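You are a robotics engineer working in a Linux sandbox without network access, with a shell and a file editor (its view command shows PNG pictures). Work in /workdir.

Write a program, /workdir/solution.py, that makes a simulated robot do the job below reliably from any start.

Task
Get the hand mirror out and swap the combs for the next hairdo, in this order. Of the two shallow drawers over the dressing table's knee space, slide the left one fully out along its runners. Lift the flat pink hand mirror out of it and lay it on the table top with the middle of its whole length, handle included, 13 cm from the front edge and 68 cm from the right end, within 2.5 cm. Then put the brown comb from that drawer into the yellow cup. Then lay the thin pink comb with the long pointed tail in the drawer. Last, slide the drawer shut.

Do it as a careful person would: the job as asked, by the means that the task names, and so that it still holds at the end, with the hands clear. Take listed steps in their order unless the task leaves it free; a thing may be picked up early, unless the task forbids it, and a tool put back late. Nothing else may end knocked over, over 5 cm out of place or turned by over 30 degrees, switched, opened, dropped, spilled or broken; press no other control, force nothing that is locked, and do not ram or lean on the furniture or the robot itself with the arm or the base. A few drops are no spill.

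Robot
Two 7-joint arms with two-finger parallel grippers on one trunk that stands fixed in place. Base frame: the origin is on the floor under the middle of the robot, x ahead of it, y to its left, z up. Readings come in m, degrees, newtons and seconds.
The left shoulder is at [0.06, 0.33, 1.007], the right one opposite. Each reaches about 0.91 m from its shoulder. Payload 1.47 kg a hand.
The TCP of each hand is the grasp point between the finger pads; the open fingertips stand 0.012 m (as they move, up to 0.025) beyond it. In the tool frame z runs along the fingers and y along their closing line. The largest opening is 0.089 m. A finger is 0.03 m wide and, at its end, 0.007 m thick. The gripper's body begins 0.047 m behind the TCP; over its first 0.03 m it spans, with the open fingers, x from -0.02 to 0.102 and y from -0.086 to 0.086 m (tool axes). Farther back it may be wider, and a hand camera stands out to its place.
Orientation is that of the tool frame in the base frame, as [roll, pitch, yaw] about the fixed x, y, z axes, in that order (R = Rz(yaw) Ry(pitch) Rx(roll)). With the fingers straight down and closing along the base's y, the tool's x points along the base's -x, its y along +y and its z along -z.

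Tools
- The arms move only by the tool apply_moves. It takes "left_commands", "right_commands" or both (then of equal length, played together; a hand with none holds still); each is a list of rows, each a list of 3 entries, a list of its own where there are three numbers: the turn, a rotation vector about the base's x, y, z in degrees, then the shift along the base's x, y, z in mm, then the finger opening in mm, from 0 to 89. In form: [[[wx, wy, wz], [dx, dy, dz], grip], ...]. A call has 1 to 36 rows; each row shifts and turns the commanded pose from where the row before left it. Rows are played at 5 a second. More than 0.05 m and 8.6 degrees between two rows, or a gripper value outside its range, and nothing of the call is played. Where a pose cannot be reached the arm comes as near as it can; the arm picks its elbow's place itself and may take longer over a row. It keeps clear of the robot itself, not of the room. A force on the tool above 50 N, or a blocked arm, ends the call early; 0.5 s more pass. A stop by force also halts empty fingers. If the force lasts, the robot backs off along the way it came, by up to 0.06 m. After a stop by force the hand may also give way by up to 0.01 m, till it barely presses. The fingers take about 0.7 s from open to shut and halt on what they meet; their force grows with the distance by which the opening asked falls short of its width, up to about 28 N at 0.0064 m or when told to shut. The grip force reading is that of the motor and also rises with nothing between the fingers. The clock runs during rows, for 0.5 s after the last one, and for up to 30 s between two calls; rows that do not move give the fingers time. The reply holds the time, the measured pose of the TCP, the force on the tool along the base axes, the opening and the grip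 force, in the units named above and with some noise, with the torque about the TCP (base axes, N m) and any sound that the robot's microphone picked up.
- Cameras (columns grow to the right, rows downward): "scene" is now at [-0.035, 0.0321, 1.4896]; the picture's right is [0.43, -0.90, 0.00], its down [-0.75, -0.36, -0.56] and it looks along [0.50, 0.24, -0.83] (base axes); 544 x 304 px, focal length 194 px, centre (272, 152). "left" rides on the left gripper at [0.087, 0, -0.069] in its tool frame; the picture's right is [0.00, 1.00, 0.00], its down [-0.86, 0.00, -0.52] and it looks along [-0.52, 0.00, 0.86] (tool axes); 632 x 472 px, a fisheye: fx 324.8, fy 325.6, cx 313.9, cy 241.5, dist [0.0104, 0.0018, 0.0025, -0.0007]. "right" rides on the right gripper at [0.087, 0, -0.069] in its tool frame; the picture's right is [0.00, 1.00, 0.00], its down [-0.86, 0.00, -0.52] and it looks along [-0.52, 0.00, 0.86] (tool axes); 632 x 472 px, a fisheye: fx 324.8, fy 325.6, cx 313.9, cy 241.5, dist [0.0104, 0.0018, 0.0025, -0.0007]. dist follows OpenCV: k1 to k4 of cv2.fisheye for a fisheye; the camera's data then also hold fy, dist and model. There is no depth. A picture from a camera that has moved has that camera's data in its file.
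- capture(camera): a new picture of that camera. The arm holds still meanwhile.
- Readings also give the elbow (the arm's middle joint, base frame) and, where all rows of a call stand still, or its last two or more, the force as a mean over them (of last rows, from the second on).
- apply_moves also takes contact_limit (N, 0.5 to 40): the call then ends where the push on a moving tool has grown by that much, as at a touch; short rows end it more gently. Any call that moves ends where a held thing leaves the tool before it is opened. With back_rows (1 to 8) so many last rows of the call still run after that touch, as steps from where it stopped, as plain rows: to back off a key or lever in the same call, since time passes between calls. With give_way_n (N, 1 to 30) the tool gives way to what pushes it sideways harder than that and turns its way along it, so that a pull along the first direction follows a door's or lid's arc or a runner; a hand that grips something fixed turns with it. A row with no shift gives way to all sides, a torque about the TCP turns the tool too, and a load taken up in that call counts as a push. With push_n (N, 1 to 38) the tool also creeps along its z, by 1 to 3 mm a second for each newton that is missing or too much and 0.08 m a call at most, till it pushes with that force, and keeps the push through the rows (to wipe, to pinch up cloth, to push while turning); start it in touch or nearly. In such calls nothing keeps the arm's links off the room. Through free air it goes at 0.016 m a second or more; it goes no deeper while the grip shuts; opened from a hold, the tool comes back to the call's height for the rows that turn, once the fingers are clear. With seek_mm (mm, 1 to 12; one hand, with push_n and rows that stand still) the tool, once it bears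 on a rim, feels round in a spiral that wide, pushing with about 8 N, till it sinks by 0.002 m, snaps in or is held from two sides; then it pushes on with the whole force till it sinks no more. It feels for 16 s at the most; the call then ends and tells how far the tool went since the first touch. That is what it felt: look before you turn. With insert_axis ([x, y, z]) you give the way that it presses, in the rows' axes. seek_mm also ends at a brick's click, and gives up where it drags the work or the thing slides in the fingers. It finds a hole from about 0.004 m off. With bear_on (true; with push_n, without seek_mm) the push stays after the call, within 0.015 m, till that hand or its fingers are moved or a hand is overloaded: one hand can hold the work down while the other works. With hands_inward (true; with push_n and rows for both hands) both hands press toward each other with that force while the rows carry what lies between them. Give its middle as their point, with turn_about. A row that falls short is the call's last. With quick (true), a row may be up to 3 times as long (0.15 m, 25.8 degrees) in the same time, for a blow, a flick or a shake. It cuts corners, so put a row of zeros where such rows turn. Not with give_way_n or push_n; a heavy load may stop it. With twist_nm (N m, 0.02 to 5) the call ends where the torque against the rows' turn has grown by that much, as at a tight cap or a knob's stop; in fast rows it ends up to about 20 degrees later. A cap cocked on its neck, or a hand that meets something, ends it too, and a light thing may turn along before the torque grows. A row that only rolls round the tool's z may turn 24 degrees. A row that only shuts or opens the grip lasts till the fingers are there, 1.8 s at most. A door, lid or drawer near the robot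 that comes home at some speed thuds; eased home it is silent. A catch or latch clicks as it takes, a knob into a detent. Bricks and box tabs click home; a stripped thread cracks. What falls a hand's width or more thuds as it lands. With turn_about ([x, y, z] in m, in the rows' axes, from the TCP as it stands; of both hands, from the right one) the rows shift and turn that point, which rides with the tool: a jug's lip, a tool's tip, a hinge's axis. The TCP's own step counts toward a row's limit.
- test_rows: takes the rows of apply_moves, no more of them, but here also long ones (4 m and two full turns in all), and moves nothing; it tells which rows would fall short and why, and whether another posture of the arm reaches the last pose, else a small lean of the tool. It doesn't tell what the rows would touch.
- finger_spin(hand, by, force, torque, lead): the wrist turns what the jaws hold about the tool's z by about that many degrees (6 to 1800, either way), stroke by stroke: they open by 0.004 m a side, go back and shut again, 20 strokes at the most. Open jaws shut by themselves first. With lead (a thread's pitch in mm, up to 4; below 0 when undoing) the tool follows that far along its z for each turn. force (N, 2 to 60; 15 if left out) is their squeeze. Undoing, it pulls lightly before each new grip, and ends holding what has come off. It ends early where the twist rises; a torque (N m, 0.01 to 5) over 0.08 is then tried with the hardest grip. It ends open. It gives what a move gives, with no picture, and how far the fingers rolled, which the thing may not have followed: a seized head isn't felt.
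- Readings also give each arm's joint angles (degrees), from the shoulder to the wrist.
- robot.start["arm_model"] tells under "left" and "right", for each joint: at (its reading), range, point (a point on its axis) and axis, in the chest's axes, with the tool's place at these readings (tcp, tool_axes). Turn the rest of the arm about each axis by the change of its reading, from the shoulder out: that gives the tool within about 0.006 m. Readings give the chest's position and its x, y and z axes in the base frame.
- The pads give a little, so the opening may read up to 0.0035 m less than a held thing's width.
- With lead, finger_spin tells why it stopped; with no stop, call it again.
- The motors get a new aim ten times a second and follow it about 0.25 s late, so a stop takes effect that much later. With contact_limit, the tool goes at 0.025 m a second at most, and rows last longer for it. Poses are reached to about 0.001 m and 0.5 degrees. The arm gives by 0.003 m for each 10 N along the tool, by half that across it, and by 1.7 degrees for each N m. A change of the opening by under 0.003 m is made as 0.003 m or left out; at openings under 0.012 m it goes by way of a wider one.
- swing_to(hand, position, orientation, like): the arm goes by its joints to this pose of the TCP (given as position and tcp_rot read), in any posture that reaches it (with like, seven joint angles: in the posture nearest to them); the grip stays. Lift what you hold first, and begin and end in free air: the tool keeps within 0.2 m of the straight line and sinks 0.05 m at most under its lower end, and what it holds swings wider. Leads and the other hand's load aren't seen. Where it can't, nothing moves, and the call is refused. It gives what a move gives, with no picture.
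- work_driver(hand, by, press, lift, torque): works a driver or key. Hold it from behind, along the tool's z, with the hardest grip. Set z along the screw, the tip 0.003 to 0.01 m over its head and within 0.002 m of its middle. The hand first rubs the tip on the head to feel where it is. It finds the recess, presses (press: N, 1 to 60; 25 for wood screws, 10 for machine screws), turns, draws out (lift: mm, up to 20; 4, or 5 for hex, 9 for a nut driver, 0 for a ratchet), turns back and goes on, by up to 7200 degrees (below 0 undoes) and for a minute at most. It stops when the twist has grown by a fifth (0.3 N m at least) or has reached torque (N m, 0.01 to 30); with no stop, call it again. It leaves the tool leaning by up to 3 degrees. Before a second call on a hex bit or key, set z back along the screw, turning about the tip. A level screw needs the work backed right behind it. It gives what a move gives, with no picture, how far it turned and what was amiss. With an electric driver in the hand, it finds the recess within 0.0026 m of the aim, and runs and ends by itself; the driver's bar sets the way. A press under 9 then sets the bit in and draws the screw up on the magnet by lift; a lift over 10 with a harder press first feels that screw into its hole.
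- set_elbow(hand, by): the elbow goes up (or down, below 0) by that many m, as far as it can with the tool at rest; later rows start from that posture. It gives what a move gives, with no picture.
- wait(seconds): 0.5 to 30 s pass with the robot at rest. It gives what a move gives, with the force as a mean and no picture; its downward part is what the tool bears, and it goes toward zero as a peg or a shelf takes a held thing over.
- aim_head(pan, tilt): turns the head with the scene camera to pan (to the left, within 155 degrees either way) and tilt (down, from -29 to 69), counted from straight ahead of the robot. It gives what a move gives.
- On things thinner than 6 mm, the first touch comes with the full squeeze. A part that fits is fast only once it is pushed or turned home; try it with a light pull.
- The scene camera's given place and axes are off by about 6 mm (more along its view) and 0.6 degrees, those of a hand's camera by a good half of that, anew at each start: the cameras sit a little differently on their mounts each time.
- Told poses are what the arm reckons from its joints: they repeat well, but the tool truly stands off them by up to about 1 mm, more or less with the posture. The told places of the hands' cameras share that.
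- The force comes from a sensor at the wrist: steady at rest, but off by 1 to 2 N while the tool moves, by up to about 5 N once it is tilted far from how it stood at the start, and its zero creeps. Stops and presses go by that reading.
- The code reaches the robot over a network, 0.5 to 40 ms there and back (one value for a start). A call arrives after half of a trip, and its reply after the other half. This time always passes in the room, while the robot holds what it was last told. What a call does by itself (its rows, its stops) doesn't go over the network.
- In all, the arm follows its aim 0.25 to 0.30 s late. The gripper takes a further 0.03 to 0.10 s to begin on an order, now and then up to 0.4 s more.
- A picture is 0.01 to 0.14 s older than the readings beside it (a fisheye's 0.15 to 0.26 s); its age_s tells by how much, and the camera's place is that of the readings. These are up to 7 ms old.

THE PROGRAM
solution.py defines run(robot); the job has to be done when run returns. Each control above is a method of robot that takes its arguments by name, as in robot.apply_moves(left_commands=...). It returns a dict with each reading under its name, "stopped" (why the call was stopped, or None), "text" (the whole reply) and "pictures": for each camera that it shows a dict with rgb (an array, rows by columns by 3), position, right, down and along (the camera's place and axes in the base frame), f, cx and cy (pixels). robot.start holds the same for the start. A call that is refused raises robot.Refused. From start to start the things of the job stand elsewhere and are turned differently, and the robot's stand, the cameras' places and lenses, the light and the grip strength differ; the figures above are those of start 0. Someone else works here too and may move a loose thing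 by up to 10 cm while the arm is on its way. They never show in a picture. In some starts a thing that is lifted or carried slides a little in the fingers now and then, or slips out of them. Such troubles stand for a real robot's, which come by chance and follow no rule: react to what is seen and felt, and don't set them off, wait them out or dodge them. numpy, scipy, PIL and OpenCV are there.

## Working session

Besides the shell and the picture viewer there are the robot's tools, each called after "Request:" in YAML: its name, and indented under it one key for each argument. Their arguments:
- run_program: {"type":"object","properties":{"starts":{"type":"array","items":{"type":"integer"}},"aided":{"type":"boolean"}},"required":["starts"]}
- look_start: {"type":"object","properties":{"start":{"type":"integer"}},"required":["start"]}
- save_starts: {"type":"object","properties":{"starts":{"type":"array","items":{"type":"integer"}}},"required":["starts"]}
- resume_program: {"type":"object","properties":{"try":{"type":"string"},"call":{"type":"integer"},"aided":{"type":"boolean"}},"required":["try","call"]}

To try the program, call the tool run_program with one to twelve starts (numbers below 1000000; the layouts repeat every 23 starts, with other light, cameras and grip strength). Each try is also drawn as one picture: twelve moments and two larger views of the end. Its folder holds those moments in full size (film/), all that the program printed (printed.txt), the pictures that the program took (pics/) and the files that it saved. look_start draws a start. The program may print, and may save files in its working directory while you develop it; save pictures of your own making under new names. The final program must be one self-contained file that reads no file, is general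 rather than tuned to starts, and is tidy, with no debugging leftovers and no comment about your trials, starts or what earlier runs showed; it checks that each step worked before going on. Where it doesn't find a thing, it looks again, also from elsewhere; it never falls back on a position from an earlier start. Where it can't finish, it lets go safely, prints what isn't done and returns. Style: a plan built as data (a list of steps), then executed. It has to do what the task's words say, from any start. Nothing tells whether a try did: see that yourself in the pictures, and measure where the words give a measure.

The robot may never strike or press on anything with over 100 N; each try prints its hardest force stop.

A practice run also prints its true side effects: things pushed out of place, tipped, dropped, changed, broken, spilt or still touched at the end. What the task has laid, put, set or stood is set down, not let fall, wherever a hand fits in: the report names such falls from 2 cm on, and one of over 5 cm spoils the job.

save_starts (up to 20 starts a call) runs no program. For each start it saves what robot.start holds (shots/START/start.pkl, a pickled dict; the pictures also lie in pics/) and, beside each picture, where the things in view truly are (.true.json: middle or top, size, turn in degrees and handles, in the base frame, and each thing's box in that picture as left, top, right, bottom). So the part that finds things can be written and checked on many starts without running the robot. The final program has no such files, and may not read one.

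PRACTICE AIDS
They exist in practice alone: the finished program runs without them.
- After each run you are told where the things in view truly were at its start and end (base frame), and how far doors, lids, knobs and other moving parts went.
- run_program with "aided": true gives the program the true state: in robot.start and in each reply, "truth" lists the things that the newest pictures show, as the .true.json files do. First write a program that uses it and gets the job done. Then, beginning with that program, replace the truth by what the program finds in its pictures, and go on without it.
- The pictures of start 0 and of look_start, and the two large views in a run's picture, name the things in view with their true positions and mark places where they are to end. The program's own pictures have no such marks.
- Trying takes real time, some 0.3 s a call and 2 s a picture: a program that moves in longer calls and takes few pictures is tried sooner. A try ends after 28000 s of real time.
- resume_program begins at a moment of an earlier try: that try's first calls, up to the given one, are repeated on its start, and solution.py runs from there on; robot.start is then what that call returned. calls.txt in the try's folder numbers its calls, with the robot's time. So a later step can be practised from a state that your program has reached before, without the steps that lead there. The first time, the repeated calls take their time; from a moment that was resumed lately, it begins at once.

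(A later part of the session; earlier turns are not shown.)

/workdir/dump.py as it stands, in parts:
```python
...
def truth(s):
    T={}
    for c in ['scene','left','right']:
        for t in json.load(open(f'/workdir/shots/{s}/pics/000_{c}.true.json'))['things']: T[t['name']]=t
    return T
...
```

View /workdir/pics/m_left.png

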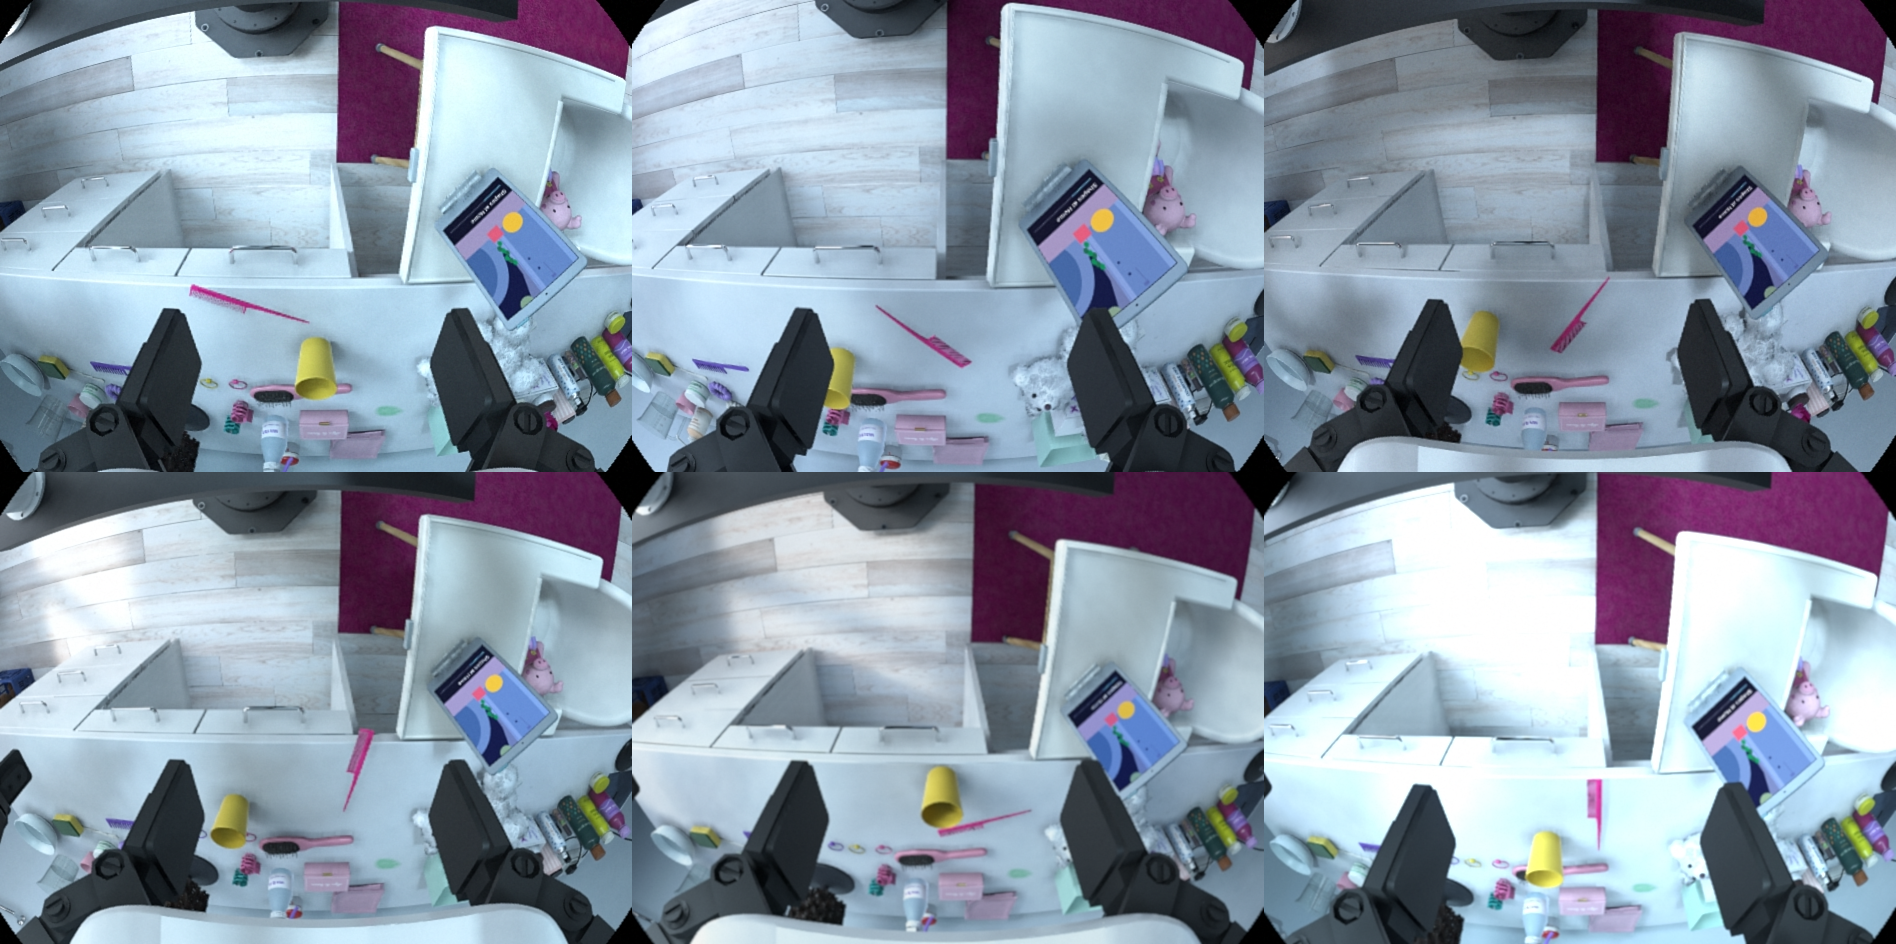

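```bash
cd /workdir; mkdir -p dev; cat > dev/base.py <<'E'
import numpy as np, cv2, pickle
from scipy.spatial.transform import Rotation as Rot

def unit(v):
    v=np.asarray(v,float); return v/np.linalg.norm(v)
def frame(z,x):
    z=unit(z); x=np.asarray(x,float); x=unit(x-z*(x@z))
    return np.column_stack([x,np.cross(z,x),z])
class Arm:
    def __init__(s,robot,hand):
        s.r=robot; s.h=hand; s.grip=89; s.upd(robot.start); s.grip=min(89,s.open*1000)
    def upd(s,rep):
        s.rep=rep
        s.p=np.array(rep[s.h+'_position']); s.R=Rot.from_euler('xyz',rep[s.h+'_tcp_rot'],degrees=True).as_matrix()
        s.f=np.array(rep[s.h+'_contact_force']); s.open=rep[s.h+'_opening']
        return rep
    def rows(s,p=None,R=None,grip=None,step=0.04,turn=7,hold=0):
        p=s.p if p is None else np.asarray(p,float); R=s.R if R is None else R
        if grip is not None: s.grip=grip
        w=Rot.from_matrix(R@s.R.T).as_rotvec(degrees=True); d=p-s.p
        n=int(max(1,np.ceil(np.linalg.norm(d)/step),np.ceil(np.linalg.norm(w)/turn)))
        return [[(w/n).tolist(),(d/n*1000).tolist(),s.grip]]*n+[[[0,0,0],[0,0,0],s.grip]]*hold
    def play(s,rows,**k):
        for i in range(0,len(rows),36):
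            rep=s.upd(s.r.apply_moves(**{s.h+'_commands':rows[i:i+36]},**k))
            if rep['stopped']: break
        print('  ',s.h,'t',rep['time'],'p',s.p,rep[s.h+'_tcp_rot'],'f',s.f,'tq',rep[s.h+'_torque'],'open',s.open,rep[s.h+'_grasp_force'],'q',rep[s.h+'_joint angles'],'stop',rep['stopped'],list(rep['pictures']))
        return rep
    def move(s,p=None,R=None,grip=None,step=0.04,turn=7,hold=0,**k):
        return s.play(s.rows(p,R,grip,step,turn,hold),**k)
E
cat dev/base.py > solution.py; cat >> solution.py <<'E'
def run(robot):
    T={t['name']:t for t in robot.start['truth']}
    h=np.array(T['left shallow drawer']['handles'][0])
    L=Arm(robot,'left'); Rr=Arm(robot,'right')
    rep=robot.aim_head(pan=-10,tilt=52); print(rep['text'], list(rep['pictures']))
    def pose(th): 
        th=np.radians(th); return frame([np.cos(th),0,-np.sin(th)],[0,-1,0])
    R=pose(35)
    rep=robot.test_rows(left_commands=L.rows(h-R[:,2]*0.15,R,40)); print(rep)
    rep=L.move(h-R[:,2]*0.15+[0,0,0.1],R,40); print(rep['text'])
    rep=robot.capture(camera='left'); print(rep['text'],rep.keys())
    L.move(h-R[:,2]*0.08,R,30)
    robot.capture(camera='left')
    robot.capture(camera='scene')
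    robot.capture(camera='right')
    rep=L.move(h,R,30,contact_limit=8); print(rep['text'])
    robot.capture(camera='left')
    L.move(grip=0)
    rep=L.move(L.p+[-0.12,0,0],step=0.01,give_way_n=5); print(rep['text'])
    L.move(grip=22)
    L.move(R=pose(75))
    L.move(grip=0)
    robot.capture(camera='left')
    rep=L.move(L.p+[-0.17,0,0],step=0.01,give_way_n=5); print(rep['text'])
    rep=L.move(L.p+[-0.05,0,0],step=0.003,contact_limit=20); print(rep['text'])
    L.move(grip=25)
    L.move(L.p-L.R[:,2]*0.08)
    D=frame([0,0,-1],[-1,0,0])
    L.move(L.p+[0,0,0.1])
    L.move([h[0]-0.12,h[1],0.88],D,89)
    rep=robot.capture(camera='left'); print(rep['truth'])
    robot.capture(camera='scene')
    robot.capture(camera='right')
E
```

```text
(no output)
```

Request:
run_program:
  starts: [0]
  aided: true

```text
start 0: the program ran to its end; ended at 35 s after 25 calls; force stops 0; side effects: hand mirror was dragged, not carried; picture: runs/003_start0/film.png
truly, at the start (base frame, m): left shallow drawer middle [0.764, 0.182, 0.665], slid to 0.0 (shut 0.0, open 0.32); dressing table front strip top [0.73, -0.2, 0.76], turned -90.0 degrees; plastic cup middle [0.643, 0.124, 0.81], turned 57.0 degrees; pink tail comb middle [0.758, 0.151, 0.762], turned 72.0 degrees; tablet power button middle [0.509, 0.523, 0.951], slid to -0.0 (shut 0.0, open 0.001); grey tablet middle [0.455, 0.525, 0.856], turned -39.0 degrees; tray release button middle [0.397, 0.422, 0.74], slid to -0.0 (shut 0.0, open 0.006); grey tablet stand middle [0.452, 0.521, 0.813], turned -39.0 degrees
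truly, at the end (base frame, m): left shallow drawer middle [0.444, 0.182, 0.665], slid to 0.32 (shut 0.0, open 0.32); hand mirror middle [0.571, 0.182, 0.656], turned -90.0 degrees; dressing table front strip top [0.73, -0.2, 0.76], turned -90.0 degrees; comb middle [0.354, 0.191, 0.652], turned -90.0 degrees; plastic cup middle [0.643, 0.124, 0.81], turned 57.0 degrees; pink tail comb middle [0.758, 0.151, 0.762], turned 72.0 degrees; left shallow drawer tray top [0.502, 0.183, 0.65], turned -90.0 degrees; tray release button middle [0.397, 0.422, 0.74], slid to -0.0 (shut 0.0, open 0.006); nail brush middle [0.661, 0.182, 0.667], turned -90.0 degrees; grey tablet middle [0.455, 0.525, 0.856], turned -39.0 degrees; grey tablet stand middle [0.452, 0.521, 0.813], turned -39.0 degrees; high chair tray middle [0.399, 0.578, 0.741], slid to 0.0 (shut 0.0, open 0.07)
truly, parts that move: left shallow drawer slides from 0 (shut) to 320 (open) mm: 0 at the start, 0 to 320 on the way, 320 at the end; tablet power button slides from 0 (shut) to 1 (open) mm: -0 at the start, -0 to -0 on the way, -0 at the end; tray release button slides from 0 (shut) to 6 (open) mm: -0 at the start, -0 to -0 on the way, -0 at the end; high chair tray slides from 0 (shut) to 70 (open) mm: 0 at the start, 0 to 0 on the way, 0 at the end; right shallow drawer slides from 0 (shut) to 320 (open) mm: 0 at the start, 0 to 0 on the way, 0 at the end; pink claw clip jaw turns from 0 (shut) to 58 (open) degrees: -0 at the start, -0 to -0 on the way, -0 at the end
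1832 0.7082] [-166.4, -0.1, -90.2] f [2.3 0.6 0.7] tq [-0.05, -0.11, 0.03] open 0.0255 1.6 q [71.3, 10.5, -36.9, 161.6, -130.7, 1.9, 75.9] stop None []
   left t 31.8 p [0.2367 0.1837 0.8072] [-166.4, -0.1, -90.4] f [-0.1  0.4 -0.1] tq [-0.07, -0.01, -0.02] open 0.0253 0.1 q [78.1, -52.3, -48.8, 179.6, -65.7, 50.8, -2.1] stop None []
   left t 34.9 p [0.4536 0.1826 0.8807] [-180.0, -0.1, 179.9] f [-0.3  0.7 -0.1] tq [-0.11, -0.03, 0.0] open 0.0887 0.1 q [114.2, -53.8, -81.5, 130.3, -56.5, 73.1, -117.9] stop None []
[{'name': 'left shallow drawer', 'centre': [0.444, 0.182, 0.665], 'handles': [[0.252, 0.183, 0.685]], 'moves': 'slides', 'axis': [-1.0, 0.0, 0.0], 'now': 0.32, 'shut_open': [0.0, 0.32]}, {'name': 'hand mirror', 'centre': [0.571, 0.182, 0.656], 'size': [0.235, 0.115, 0.012], 'yaw': -90.0, 'tilt': 0, 'foot_top_z': [0.65, 0.662], 'handles': [[0.571, 0.253, 0.656]]}, {'name': 'dressing table front strip', 'top': [0.73, -0.2, 0.76], 'size': [1.12, 0.24], 'yaw': -90.0}, {'name': 'comb', 'centre': [0.354, 0.191, 0.652], 'size': [0.175, 0.04, 0.004], 'yaw': -90.0, 'tilt': 0, 'foot_top_z': [0.65, 0.654]}, {'name': 'plastic cup', 'centre': [0.643, 0.124, 0.81], 'size': [0.074, 0.072, 0.1], 'yaw': 57.0, 'tilt': 0, 'foot_top_z': [0.76, 0.86]}, {'name': 'pink tail comb', 'centre': [0.758, 0.151, 0.762], 'size': [0.22, 0.028, 0.004], 'yaw': 72.0, 'tilt': 0, 'foot_top_z': [0.76, 0.764]}, {'name': 'left shallow drawer tray', 'top': [0.502, 0.183, 0.65], 'size': [0.253, 0.376], 'yaw': -90.0}, {'name': 'tray release button', 'centre': [0.397, 0.422, 0.74], 'handles': [[0.397, 0.416, 0.74]], 'moves': 'slides', 'axis': [0.0, 1.0, 0.0], 'now': -0.0, 'shut_open': [0.0, 0.006]}, {'name': 'nail brush', 'centre': [0.661, 0.182, 0.667], 'size': [0.095, 0.036, 0.034], 'yaw': -90.0, 'tilt':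 0, 'foot_top_z': [0.65, 0.684]}, {'name': 'grey tablet', 'centre': [0.455, 0.525, 0.856], 'size': [0.128, 0.008, 0.2], 'yaw': -39.0, 'tilt': 19, 'foot_top_z': [0.76, 0.952]}, {'name': 'tablet power button', 'centre': [0.509, 0.523, 0.951], 'handles': [[0.51, 0.523, 0.953]], 'moves': 'slides', 'axis': [-0.21, -0.25, -0.94], 'now': -0.0, 'shut_open': [0.0, 0.001]}, {'name': 'grey tablet stand', 'centre': [0.452, 0.521, 0.813], 'size': [0.08, 0.092, 0.112], 'yaw': -39.0, 'tilt': 0, 'foot_top_z': [0.757, 0.869]}, {'name': 'high chair tray', 'centre': [0.399, 0.578, 0.741], 'handles': [[0.397, 0.46, 0.699]], 'moves': 'slides', 'axis': [0.0, -1.0, 0.0], 'now': 0.0, 'shut_open': [0.0, 0.07]}]
```

```bash
cd /workdir/runs/003_start0; ls . pics film; grep -v -E '^(right_|chest|head|left_(pos|tcp|cont|torq|open|grasp|joint|elbow)|time)' printed.txt | cut -c1-330; cat calls.txt | cut -c1-100 | head -5
```

```text
.:
calls.txt
film
film.png
pics
printed.txt
solution.py

film:
00_0s.png
01_5s.png
02_7s.png
03_7s.png
04_12s.png
05_18s.png
06_24s.png
07_29s.png
08_35s.png
09_35s.png
10_35s.png
11_35s.png

pics:
000_left.json
000_left.png
000_right.json
000_right.png
000_scene.json
000_scene.png
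005_left.json
005_left.png
007_left.json
007_left.png
008_scene.json
008_scene.png
009_right.json
009_right.png
011_left.json
011_left.png
019_left.json
019_left.png
029_left.json
029_left.png
030_scene.json
030_scene.png
031_right.json
031_right.png
{'stopped': None, 'text': 'every row is in reach', 'every row is in reach': '', 'truth': [{'name': 'left shallow drawer', 'centre': [0.764, 0.182, 0.665], 'handles': [[0.572, 0.183, 0.685]], 'moves': 'slides', 'axis': [-1.0, 0.0, 0.0], 'now': 0.0, 'shut_open': [0.0, 0.32]}, {'name': 'dressing table front strip', 'top': [0.73, -0
   left t 5.4 p [0.4486 0.1828 0.8713] [-124.9, -0.1, -90.3] f [-0.2  0.5  0.2] tq [-0.04, 0.06, -0.08] open 0.0395 0.0 q [63.9, -16.2, -39.1, 159.4, -127.5, 34.4, 49.4] stop None []
left joints allow a turn about the tool's z of: [230.0, -190.0]
taken dict_keys(['stopped', 'text', 'taken', 'truth', 'pictures'])
   left t 7.0 p [0.5069 0.1832 0.7306] [-125.0, 0.0, -89.7] f [-0.2  0.8  0.5] tq [-0.06, 0.09, -0.1] open 0.0295 0.1 q [60.3, 29.8, -31.4, 140.9, -151.9, 36.2, 98.9] stop None []
   left t 10.9 p [0.5714 0.1831 0.6859] [-125.0, 0.0, -90.1] f [-0.4  0.8  0.3] tq [-0.06, 0.06, -0.11] open 0.0295 0.1 q [52.1, 44.1, -27.8, 125.8, -157.5, 34.2, 105.2] stop None []
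left joints allow a turn about the tool's z of: [330.0, -180.0]
   left t 12.1 p [0.5715 0.1832 0.6858] [-125.0, -0.2, -90.0] f [0.2 0.8 0.4] tq [-0.22, 0.08, -0.04] open 0.0095 27.5 q [52.0, 44.1, -27.7, 125.8, -157.5, 34.3, 105.4] stop None []
   left t 15.1 p [0.4613 0.1832 0.686 ] [-124.3, 0.1, -89.4] f [16.5  1.3  0.2] tq [-0.09, 0.02, 0.01] open 0.0095 27.9 q [60.3, 35.6, -24.0, 145.5, -147.0, 46.4, 102.9] stop None []
left joints allow a turn about the tool's z of: [190.0, -90.0]
   left t 16.4 p [0.4614 0.1832 0.686 ] [-124.3, 0.0, -89.4] f [-0.3  0.4  0.2] tq [-0.03, 0.06, -0.06] open 0.022 0.0 q [60.0, 35.5, -23.8, 145.5, -147.1, 46.4, 102.8] stop None []
   left t 18.2 p [0.4553 0.183  0.6883] [-165.6, 0.1, -90.7] f [5.8 0.6 4.4] tq [-0.11, -0.05, 0.07] open 0.0235 3.0 q [36.2, 36.4, -17.5, 118.2, -160.4, -14.1, 94.0] stop None []
   left t 19.4 p [0.4616 0.183  0.6895] [-164.7, -0.3, -89.8] f [14.2 -0.5  1.8] tq [-0.33, -0.12, 0.33] open 0.0095 27.6 q [35.9, 36.4, -17.5, 117.9, -159.9, -13.5, 94.3] stop None []
   left t 23.5 p [0.293  0.1829 0.6898] [-165.8, -0.5, -89.7] f [16.4  4.3  2.2] tq [-0.41, -0.18, 0.18] open 0.0095 28.4 q [52.5, 19.9, -21.0, 149.9, -149.4, 0.9, 93.2] stop None []
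left joints allow a turn about the tool's z of: [60.0, -120.0]
   left t 27.5 p [0.2514 0.1829 0.6901] [-165.2, -0.6, -89.6] f [31.3 10.5  2.7] tq [-0.06, -0.13, 0.08] open 0.0095 28.2 q [57.9, 16.0, -21.1, 157.2, -143.7, 5.2, 92.1] stop None []
left joints allow a turn about the tool's z of: [20.0, -110.0]
   left t 29.3 p [0.2515 0.1829 0.6901] [-165.4, -0.5, -89.5] f [-0.3  0.5  0.5] tq [-0.07, -0.01, -0.02] open 0.0253 0.2 q [57.1, 16.0, -20.6, 157.1, -143.6, 5.1, 91.7] stop None []
   left t 30.1 p [0.2383 0.1832 0.7082] [-166.4, -0.1, -90.2] f [2.3 0.6 0.7] tq [-0.05, -0.11, 0.03] open 0.0255 1.6 q [71.3, 10.5, -36.9, 161.6, -130.7, 1.9, 75.9] stop None []
   left t 31.8 p [0.2367 0.1837 0.8072] [-166.4, -0.1, -90.4] f [-0.1  0.4 -0.1] tq [-0.07, -0.01, -0.02] open 0.0253 0.1 q [78.1, -52.3, -48.8, 179.6, -65.7, 50.8, -2.1] stop None []
   left t 34.9 p [0.4536 0.1826 0.8807] [-180.0, -0.1, 179.9] f [-0.3  0.7 -0.1] tq [-0.11, -0.03, 0.0] open 0.0887 0.1 q [114.2, -53.8, -81.5, 130.3, -56.5, 73.1, -117.9] stop None []
[{'name': 'left shallow drawer', 'centre': [0.444, 0.182, 0.665], 'handles': [[0.252, 0.183, 0.685]], 'moves': 'slides', 'axis': [-1.0, 0.0, 0.0], 'now': 0.32, 'shut_open': [0.0, 0.32]}, {'name': 'hand mirror', 'centre': [0.571, 0.182, 0.656], 'size': [0.235, 0.115, 0.012], 'yaw': -90.0, 'tilt': 0, 'foot_top_z': [0.65, 0.662], '
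1 1.4 s aim_head
2 1.5 s test_rows
3 5.4 s apply_moves
4 5.5 s capture
5 7.0 s apply_moves
```

View /workdir/runs/003_start0/film.png

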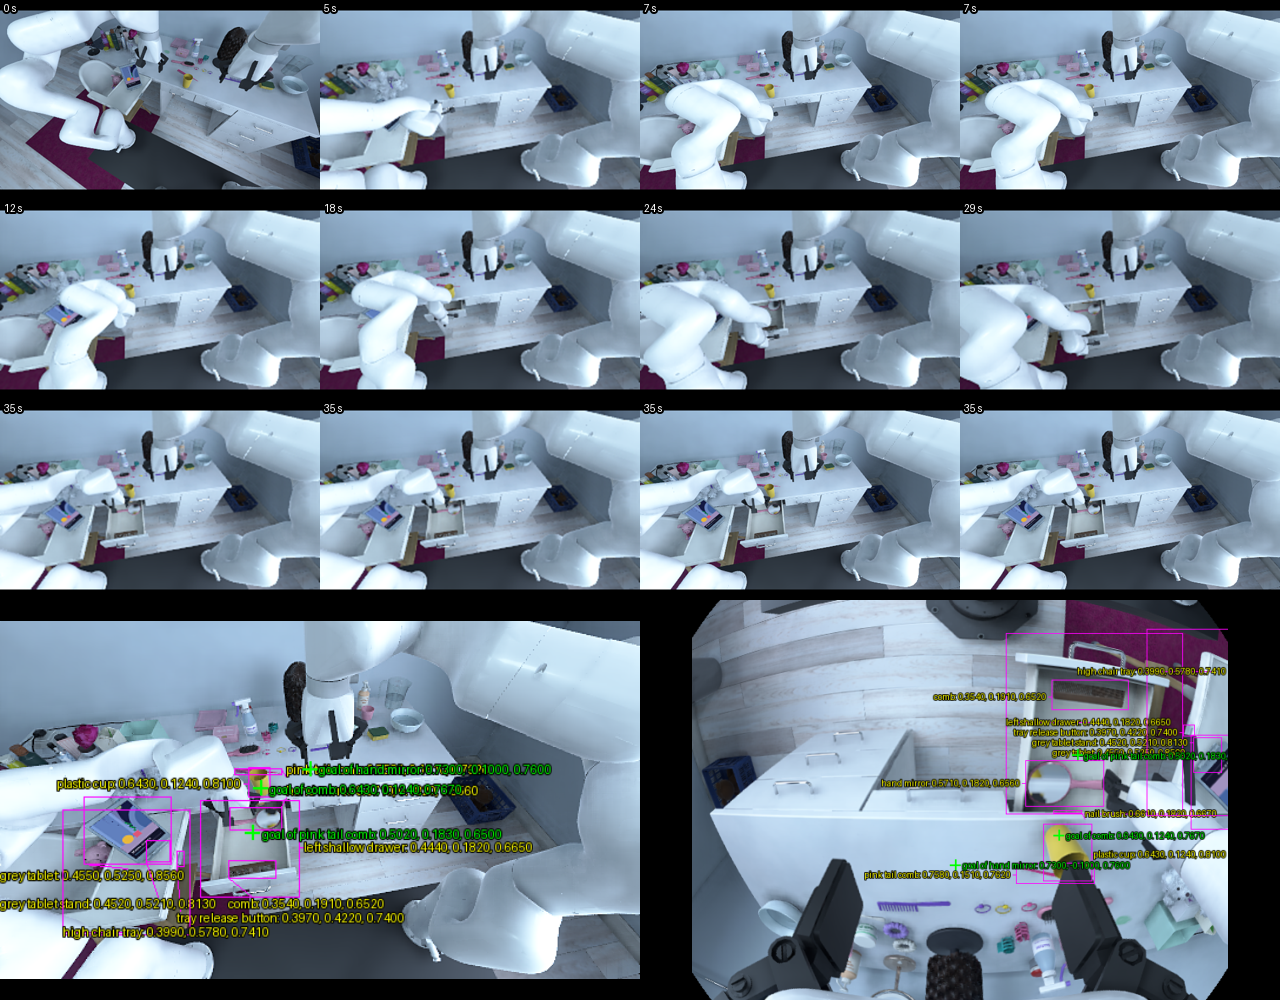

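```bash
cd /workdir; cat > mont.py <<'E'
import sys
from PIL import Image
out=sys.argv[1]; n=int(sys.argv[2]); fs=sys.argv[3:]
ims=[Image.open(f) for f in fs]; w=max(i.width for i in ims); h=max(i.height for i in ims)
W=Image.new('RGB',(w*n,h*((len(ims)+n-1)//n)))
for i,m in enumerate(ims): W.paste(m,(w*(i%n),h*(i//n)))
W.save(out)
E
cd runs/003_start0/pics; python3 /workdir/mont.py /workdir/pics/a.png 2 029_left.png 031_right.png 007_left.png 019_left.png
```

```text
(no output)
```

View /workdir/pics/a.png

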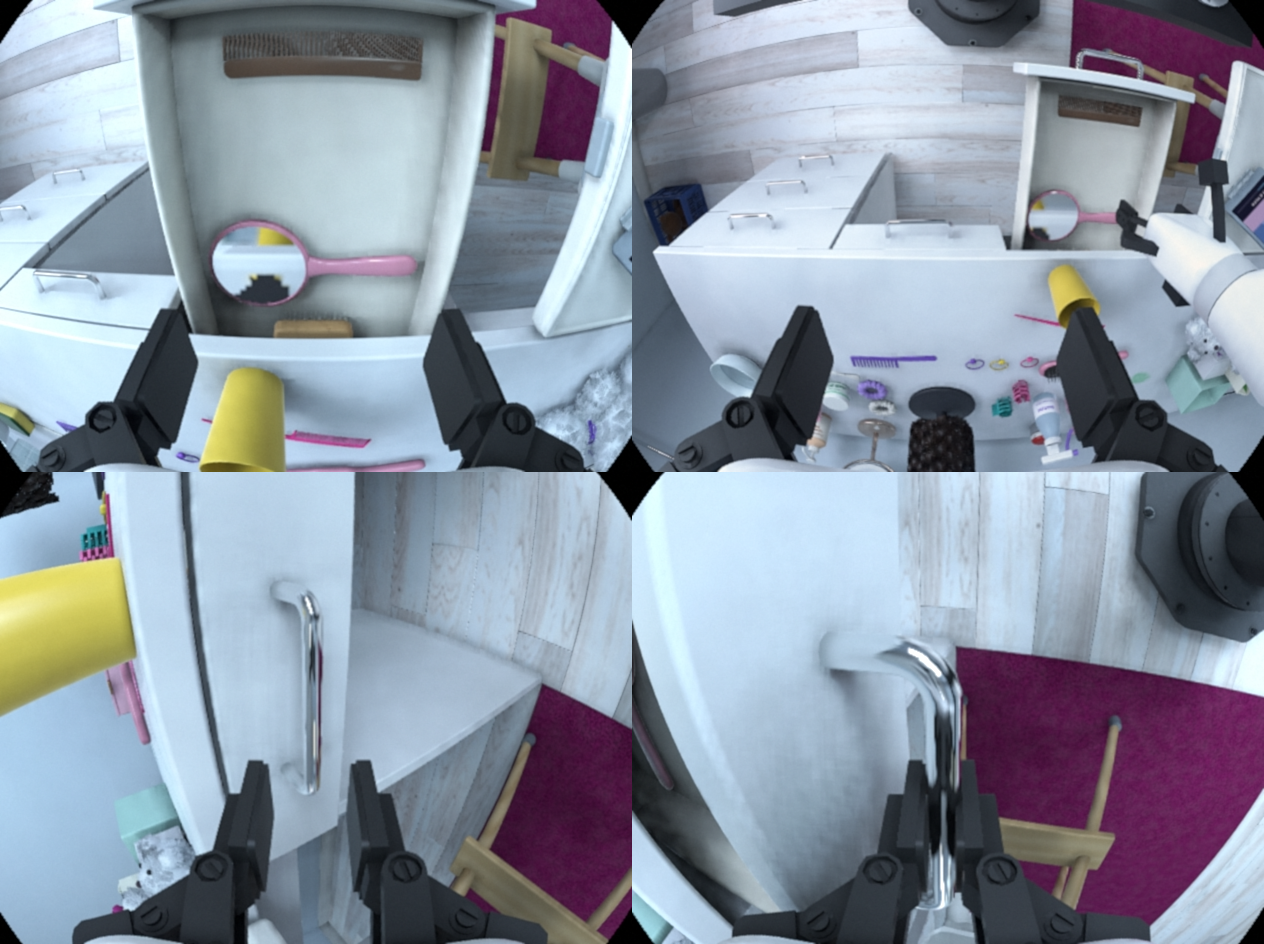

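```bash
cd /workdir; cat > dev/cam.py <<'E'
import numpy as np, cv2, json, pickle
from PIL import Image
class View:
    def __init__(s,pic):
        s.rgb=np.asarray(pic['rgb']); s.eye=np.asarray(pic['position'],float)
        s.axes=np.array([pic['right'],pic['down'],pic['along']],float)
        s.f=np.array([pic['f'],pic.get('fy',pic['f'])],float); s.c=np.array([pic['cx'],pic['cy']],float)
        s.dist=np.asarray(pic['dist'],float) if pic.get('model')=='fisheye' else None
    def bend(s,t):
        return t*(1+sum(k*t**(2*i+2) for i,k in enumerate(s.dist)))
    def project(s,P):
        q=(np.asarray(P,float)-s.eye)@s.axes.T
        if s.dist is None:
            uv=q[...,:2]/np.maximum(q[...,2:],1e-6)
        else:
            r=np.maximum(np.hypot(q[...,0],q[...,1]),1e-9); t=np.minimum(np.arctan2(r,q[...,2]),1.5)
            uv=q[...,:2]*(s.bend(t)/r)[...,None]
        return uv*s.f+s.c
    def rays(s,uv):
        m=(np.asarray(uv,float)-s.c)/s.f
        r=np.maximum(np.linalg.norm(m,axis=-1),1e-9)
        if s.dist is None: t=np.arctan(r)
        else:
            t=r.copy()
            for _ in range(6): t=t*r/s.bend(t)
        return np.concatenate([m*(np.sin(t)/r)[...,None],np.cos(t)[...,None]],-1)@s.axes
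    def on_z(s,uv,z):
        d=s.rays(uv); return s.eye+d*((z-s.eye[2])/d[...,2])[...,None]
    def sample(s,P,img=None):
        uv=np.clip(s.project(P),-10,5000).astype(np.float32)
        return cv2.remap(s.rgb if img is None else img,uv[...,0],uv[...,1],cv2.INTER_LINEAR)
    def top(s,x0,x1,y0,y1,z,res=0.002,img=None):
        X,Y=np.meshgrid(np.arange(x1,x0,-res),np.arange(y1,y0,-res),indexing='ij')
        return s.sample(np.stack([X,Y,np.full_like(X,z)],-1),img)
    def front(s,x,y0,y1,z0,z1,res=0.002,img=None):
        Z,Y=np.meshgrid(np.arange(z1,z0,-res),np.arange(y1,y0,-res),indexing='ij')
        return s.sample(np.stack([np.full_like(Z,x),Y,Z],-1),img)
def loadpic(path):
    path=path[:-4] if path.endswith('.png') else path
    d=json.load(open(path+'.json')); d['rgb']=np.array(Image.open(path+'.png').convert('RGB')); return d
def load(path): return View(loadpic(path))
def save(path,img): Image.fromarray(img).save(path)
E
python3 - <<'E'
import sys; sys.path[:0]=['/workdir/dev','/workdir']
from cam import *; from dump import truth
b=[]
for s in range(40):
    b.append([load(f'/workdir/shots/{s}/pics/000_{c}').rgb.mean() for c in ['left','right','scene']])
b=np.array(b); print(np.round(b.T).astype(int).tolist())
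o=np.argsort(b[:,1]); rows=[]
for s in list(o[:2])+[o[20]]+list(o[-3:]):
    h=truth(s)['left shallow drawer']['handles'][0]
    r=[load(f'/workdir/shots/{s}/pics/000_{c}').top(h[0]-0.15,h[0]+0.2,h[1]-1.1,h[1]+0.4,0.76,0.0016)[:215,:930] for c in ['left','right']]
    rows.append(np.hstack(r)); print(s)
save('/workdir/pics/a.png',np.vstack(rows))
E
```

```text
[[152, 156, 157, 124, 145, 143, 149, 162, 149, 138, 135, 180, 165, 148, 183, 148, 131, 135, 143, 159, 146, 121, 139, 150, 148, 138, 156, 152, 160, 155, 131, 151, 143, 121, 147, 125, 128, 139, 106, 141], [143, 153, 172, 126, 125, 166, 141, 146, 124, 154, 153, 151, 157, 152, 140, 150, 175, 131, 134, 136, 144, 124, 127, 159, 146, 144, 150, 149, 124, 140, 124, 145, 132, 145, 156, 116, 119, 128, 107, 162], [136, 153, 174, 148, 129, 148, 119, 142, 168, 154, 178, 151, 176, 152, 146, 145, 143, 132, 168, 164, 138, 147, 127, 141, 131, 121, 145, 172, 148, 162, 131, 145, 134, 157, 172, 153, 156, 148, 132, 150]]
38
35
25
5
2
16
```

View /workdir/pics/a.png

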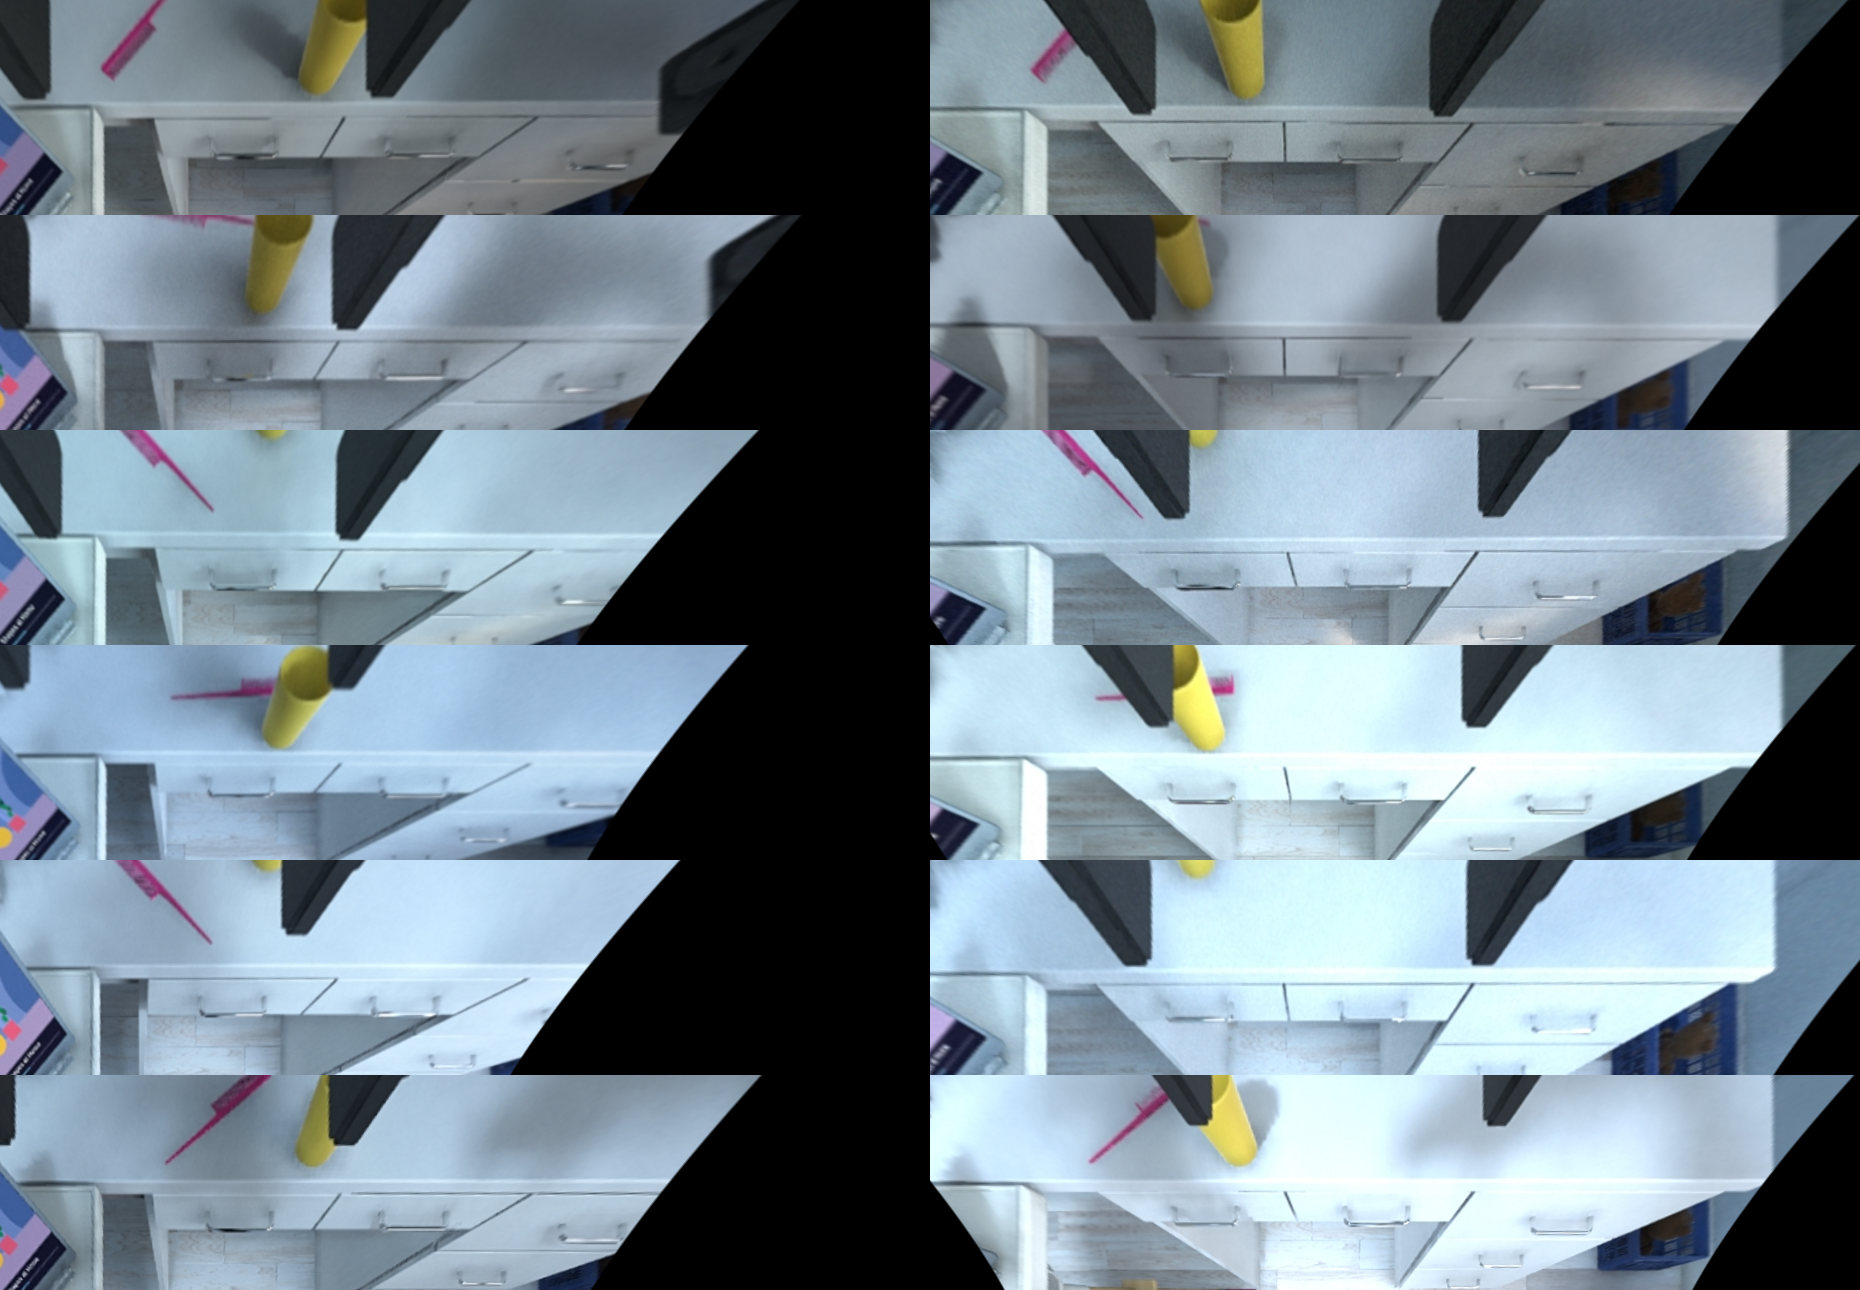

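```bash
cd /workdir; sed -i "s/        print('  ',s.h,/        log('  ',s.h,/" dev/base.py; cat >> dev/base.py <<'E'
def log(*a):
    with open('log.txt','a') as f: print(*a,file=f)
def down(psi,lean=0,toward=0):
    psi,lean,toward=np.radians([psi,lean,toward])
    R=frame([0,0,-1],[np.cos(psi),np.sin(psi),0])
    return Rot.from_rotvec(lean*np.array([np.sin(toward),-np.cos(toward),0])).as_matrix()@R
def snap(robot,cam,name):
    rep=robot.capture(camera=cam)
    pickle.dump({'pic':rep['pictures'][cam],'truth':rep.get('truth')},open(name+'.pkl','wb'))
    return {t['name']:t for t in rep.get('truth',[])}
E
cat dev/base.py > solution.py; cat >> solution.py <<'E'
def run(robot):
    T={t['name']:t for t in robot.start['truth']}
    h=np.array(T['left shallow drawer']['handles'][0])
    L=Arm(robot,'left'); A=Arm(robot,'right')
    L.move([h[0]+0.08,h[1]+0.08,1.06],down(180,15,0),89)
    snap(robot,'left','table')
    L.move([0.42,0.50,1.2],down(240))
    A.move([0.45,-0.5,1.08],down(120),89)
    snap(robot,'right','corner')
    R=down(90,48,0)
    A.move(h-R[:,2]*0.16+[0,0,0.1],R,30)
    A.move(h-R[:,2]*0.12,R,30)
    snap(robot,'right','handle')
    A.move(h-R[:,2]*0.04,R,30)
    A.move(h-R[:,2]*0.006,R,30,contact_limit=8)
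    A.move(grip=0)
    A.move(A.p+[-0.12,0,0],step=0.01,give_way_n=5)
    R2=down(90,10,0)
    A.move(grip=22)
    A.move(A.p+0.006*(A.R[:,2]-R2[:,2]),R2,turn=4)
    A.move(grip=0)
    A.move([h[0]-0.305,A.p[1],A.p[2]],step=0.01,give_way_n=5)
    A.move(A.p+[-0.05,0,0],step=0.003,contact_limit=15)
    A.move(grip=25)
    A.move(A.p-A.R[:,2]*0.06,step=0.015)
    A.move(A.p+[0.03,0,0.1])
    A.move([h[0]-0.14,h[1],0.88],down(180),89)
    T=snap(robot,'right','drawer')
    log('MIRROR',T.get('hand mirror')); log('COMB',T.get('comb')); log('BRUSH',T.get('nail brush')); log(T['left shallow drawer'])
E
```

```text
(no output)
```

Request:
run_program:
  starts: [0,2,9,20]
  aided: true

```text
start 0: the program ran to its end; ended at 42 s after 22 calls; force stops 0; side effects: hand mirror was dragged, not carried; picture: runs/004_start0/film.png
truly, at the start (base frame, m): left shallow drawer middle [0.764, 0.182, 0.665], slid to 0.0 (shut 0.0, open 0.32); dressing table front strip top [0.73, -0.2, 0.76], turned -90.0 degrees; plastic cup middle [0.643, 0.124, 0.81], turned 57.0 degrees; pink tail comb middle [0.758, 0.151, 0.762], turned 72.0 degrees; tablet power button middle [0.509, 0.523, 0.951], slid to -0.0 (shut 0.0, open 0.001); grey tablet middle [0.455, 0.525, 0.856], turned -39.0 degrees; tray release button middle [0.397, 0.422, 0.74], slid to -0.0 (shut 0.0, open 0.006); grey tablet stand middle [0.452, 0.521, 0.813], turned -39.0 degrees
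truly, at the end (base frame, m): left shallow drawer middle [0.444, 0.182, 0.665], slid to 0.32 (shut 0.0, open 0.32); hand mirror middle [0.571, 0.182, 0.656], turned -90.0 degrees; dressing table front strip top [0.73, -0.2, 0.76], turned -90.0 degrees; comb middle [0.354, 0.191, 0.652], turned -90.0 degrees; plastic cup middle [0.643, 0.124, 0.81], turned 57.0 degrees; pink tail comb middle [0.758, 0.151, 0.762], turned 72.0 degrees; left shallow drawer tray top [0.502, 0.183, 0.65], turned -90.0 degrees; tray release button middle [0.397, 0.422, 0.74], slid to -0.0 (shut 0.0, open 0.006); nail brush middle [0.661, 0.182, 0.667], turned -90.0 degrees; grey tablet middle [0.455, 0.525, 0.856], turned -39.0 degrees; grey tablet stand middle [0.452, 0.521, 0.813], turned -39.0 degrees; high chair tray middle [0.399, 0.578, 0.741], slid to 0.0 (shut 0.0, open 0.07)
truly, parts that move: left shallow drawer slides from 0 (shut) to 320 (open) mm: 0 at the start, 0 to 320 on the way, 320 at the end; tablet power button slides from 0 (shut) to 1 (open) mm: -0 at the start, -0 to -0 on the way, -0 at the end; tray release button slides from 0 (shut) to 6 (open) mm: -0 at the start, -0 to -0 on the way, -0 at the end; spray trigger turns from 0 (shut) to 18 (open) degrees: -0 at the start, -0 to -0 on the way, -0 at the end; high chair tray slides from 0 (shut) to 70 (open) mm: 0 at the start, 0 to 0 on the way, 0 at the end; right shallow drawer slides from 0 (shut) to 320 (open) mm: 0 at the start, 0 to 0 on the way, 0 at the end

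start 2: the program ran to its end; ended at 42 s after 22 calls; force stops 0; side effects: hand mirror was dragged, not carried; picture: runs/004_start2/film.png
truly, at the start (base frame, m): left shallow drawer middle [0.814, 0.032, 0.665], slid to 0.0 (shut 0.0, open 0.32); dressing table front strip top [0.78, -0.35, 0.76], turned -90.0 degrees; plastic cup middle [0.828, 0.004, 0.81], turned 119.0 degrees; pink tail comb middle [0.759, 0.176, 0.762], turned 43.0 degrees; grey tablet middle [0.505, 0.375, 0.856], turned -39.0 degrees; grey tablet stand middle [0.502, 0.371, 0.813], turned -39.0 degrees; tray release button middle [0.447, 0.272, 0.74], slid to -0.0 (shut 0.0, open 0.006); high chair tray middle [0.449, 0.428, 0.741], slid to 0.0 (shut 0.0, open 0.07)
truly, at the end (base frame, m): left shallow drawer middle [0.494, 0.032, 0.665], slid to 0.3198 (shut 0.0, open 0.32); hand mirror middle [0.478, 0.031, 0.656], turned -90.0 degrees; dressing table front strip top [0.78, -0.35, 0.76], turned -90.0 degrees; comb middle [0.646, -0.055, 0.652], turned -176.0 degrees; plastic cup middle [0.828, 0.004, 0.81], turned 119.0 degrees; pink tail comb middle [0.759, 0.176, 0.762], turned 43.0 degrees; left shallow drawer tray top [0.552, 0.033, 0.65], turned -90.0 degrees; tray release button middle [0.447, 0.272, 0.74], slid to -0.0 (shut 0.0, open 0.006); nail brush middle [0.704, 0.032, 0.667], turned -90.0 degrees; grey tablet middle [0.505, 0.375, 0.856], turned -39.0 degrees; grey tablet stand middle [0.502, 0.371, 0.813], turned -39.0 degrees; high chair tray middle [0.449, 0.428, 0.741], slid to 0.0 (shut 0.0, open 0.07)
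truly, parts that move: left shallow drawer slides from 0 (shut) to 320 (open) mm: 0 at the start, 0 to 320 on the way, 319.8 at the end; tray release button slides from 0 (shut) to 6 (open) mm: -0 at the start, -0 to -0 on the way, -0 at the end; high chair tray slides from 0 (shut) to 70 (open) mm: 0 at the start, 0 to 0 on the way, 0 at the end; spray trigger turns from 0 (shut) to 18 (open) degrees: -0 at the start, -0 to -0 on the way, -0 at the end; right shallow drawer slides from 0 (shut) to 320 (open) mm: 0 at the start, 0 to 0 on the way, 0 at the end; pink claw clip jaw turns from 0 (shut) to 58 (open) degrees: -0 at the start, -0 to -0 on the way, -0 at the end

start 9: the program ran to its end; ended at 44 s after 22 calls; force stops 0; side effects: hand mirror was dragged, not carried; picture: runs/004_start9/film.png
truly, at the start (base frame, m): left shallow drawer middle [0.814, 0.132, 0.665], slid to 0.0 (shut 0.0, open 0.32); dressing table front strip top [0.78, -0.25, 0.76], turned -90.0 degrees; plastic cup middle [0.687, 0.201, 0.81], turned -158.0 degrees; pink tail comb middle [0.834, 0.297, 0.762], turned -72.0 degrees; tablet power button middle [0.559, 0.473, 0.951], slid to -0.0 (shut 0.0, open 0.001); grey tablet middle [0.505, 0.475, 0.856], turned -39.0 degrees
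truly, at the end (base frame, m): left shallow drawer middle [0.494, 0.132, 0.665], slid to 0.3199 (shut 0.0, open 0.32); hand mirror middle [0.516, 0.133, 0.656], turned -90.0 degrees; dressing table front strip top [0.78, -0.25, 0.76], turned -90.0 degrees; comb middle [0.649, 0.152, 0.652], turned 95.0 degrees; plastic cup middle [0.687, 0.201, 0.81], turned -158.0 degrees; pink tail comb middle [0.834, 0.297, 0.762], turned -72.0 degrees; left shallow drawer tray top [0.552, 0.132, 0.65], turned -90.0 degrees; tray release button middle [0.447, 0.372, 0.74], slid to -0.0 (shut 0.0, open 0.006); nail brush middle [0.716, 0.132, 0.667], turned -90.0 degrees; grey tablet middle [0.505, 0.475, 0.856], turned -39.0 degrees; grey tablet stand middle [0.502, 0.471, 0.813], turned -39.0 degrees; high chair tray middle [0.449, 0.528, 0.741], slid to 0.0 (shut 0.0, open 0.07)
truly, parts that move: left shallow drawer slides from 0 (shut) to 320 (open) mm: 0 at the start, 0 to 320 on the way, 319.9 at the end; tablet power button slides from 0 (shut) to 1 (open) mm: -0 at the start, -0 to -0 on the way, -0 at the end; spray trigger turns from 0 (shut) to 18 (open) degrees: -0 at the start, -0 to -0 on the way, -0 at the end; tray release button slides from 0 (shut) to 6 (open) mm: -0 at the start, -0 to -0 on the way, -0 at the end; high chair tray slides from 0 (shut) to 70 (open) mm: 0 at the start, 0 to 0 on the way, 0 at the end; right shallow drawer slides from 0 (shut) to 320 (open) mm: 0 at the start, 0 to 0 on the way, 0 at the end

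start 20: the program ran to its end; ended at 43 s after 22 calls; force stops 0; side effects: hand mirror was dragged, not carried; picture: runs/004_start20/film.png
truly, at the start (base frame, m): left shallow drawer middle [0.764, 0.032, 0.665], slid to 0.0 (shut 0.0, open 0.32); dressing table front strip top [0.73, -0.35, 0.76], turned -90.0 degrees; plastic cup middle [0.727, -0.051, 0.81], turned 41.0 degrees; pink tail comb middle [0.718, 0.116, 0.762], turned 118.0 degrees; tablet power button middle [0.51, 0.373, 0.951], slid to -0.0 (shut 0.0, open 0.001); grey tablet middle [0.455, 0.375, 0.856], turned -40.0 degrees; grey tablet stand middle [0.452, 0.371, 0.813], turned -40.0 degrees; tray release button middle [0.397, 0.272, 0.74], slid to -0.0 (shut 0.0, open 0.006); high chair tray middle [0.399, 0.428, 0.741], slid to 0.0 (shut 0.0, open 0.07)
truly, at the end (base frame, m): left shallow drawer middle [0.444, 0.032, 0.665], slid to 0.32 (shut 0.0, open 0.32); hand mirror middle [0.369, 0.033, 0.656], turned -90.0 degrees; dressing table front strip top [0.73, -0.35, 0.76], turned -90.0 degrees; comb middle [0.483, 0.021, 0.652], turned 84.0 degrees; plastic cup middle [0.727, -0.051, 0.81], turned 41.0 degrees; pink tail comb middle [0.718, 0.116, 0.762], turned 118.0 degrees; left shallow drawer tray top [0.502, 0.032, 0.65], turned -90.0 degrees; nail brush middle [0.569, 0.032, 0.667], turned -90.0 degrees; tray release button middle [0.397, 0.272, 0.74], slid to -0.0 (shut 0.0, open 0.006); grey tablet middle [0.455, 0.375, 0.856], turned -40.0 degrees; grey tablet stand middle [0.452, 0.371, 0.813], turned -40.0 degrees; high chair tray middle [0.399, 0.428, 0.741], slid to 0.0 (shut 0.0, open 0.07)
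truly, parts that move: left shallow drawer slides from 0 (shut) to 320 (open) mm: 0 at the start, 0 to 320 on the way, 320 at the end; tablet power button slides from 0 (shut) to 1 (open) mm: -0 at the start, -0 to -0 on the way, -0 at the end; tray release button slides from 0 (shut) to 6 (open) mm: -0 at the start, -0 to -0 on the way, -0 at the end; high chair tray slides from 0 (shut) to 70 (open) mm: 0 at the start, 0 to 0 on the way, 0 at the end; spray trigger turns from 0 (shut) to 18 (open) degrees: -0 at the start, -0 to -0 on the way, -0 at the end; right shallow drawer slides from 0 (shut) to 320 (open) mm: 0 at the start, 0 to 0 on the way, 0 at the end
```

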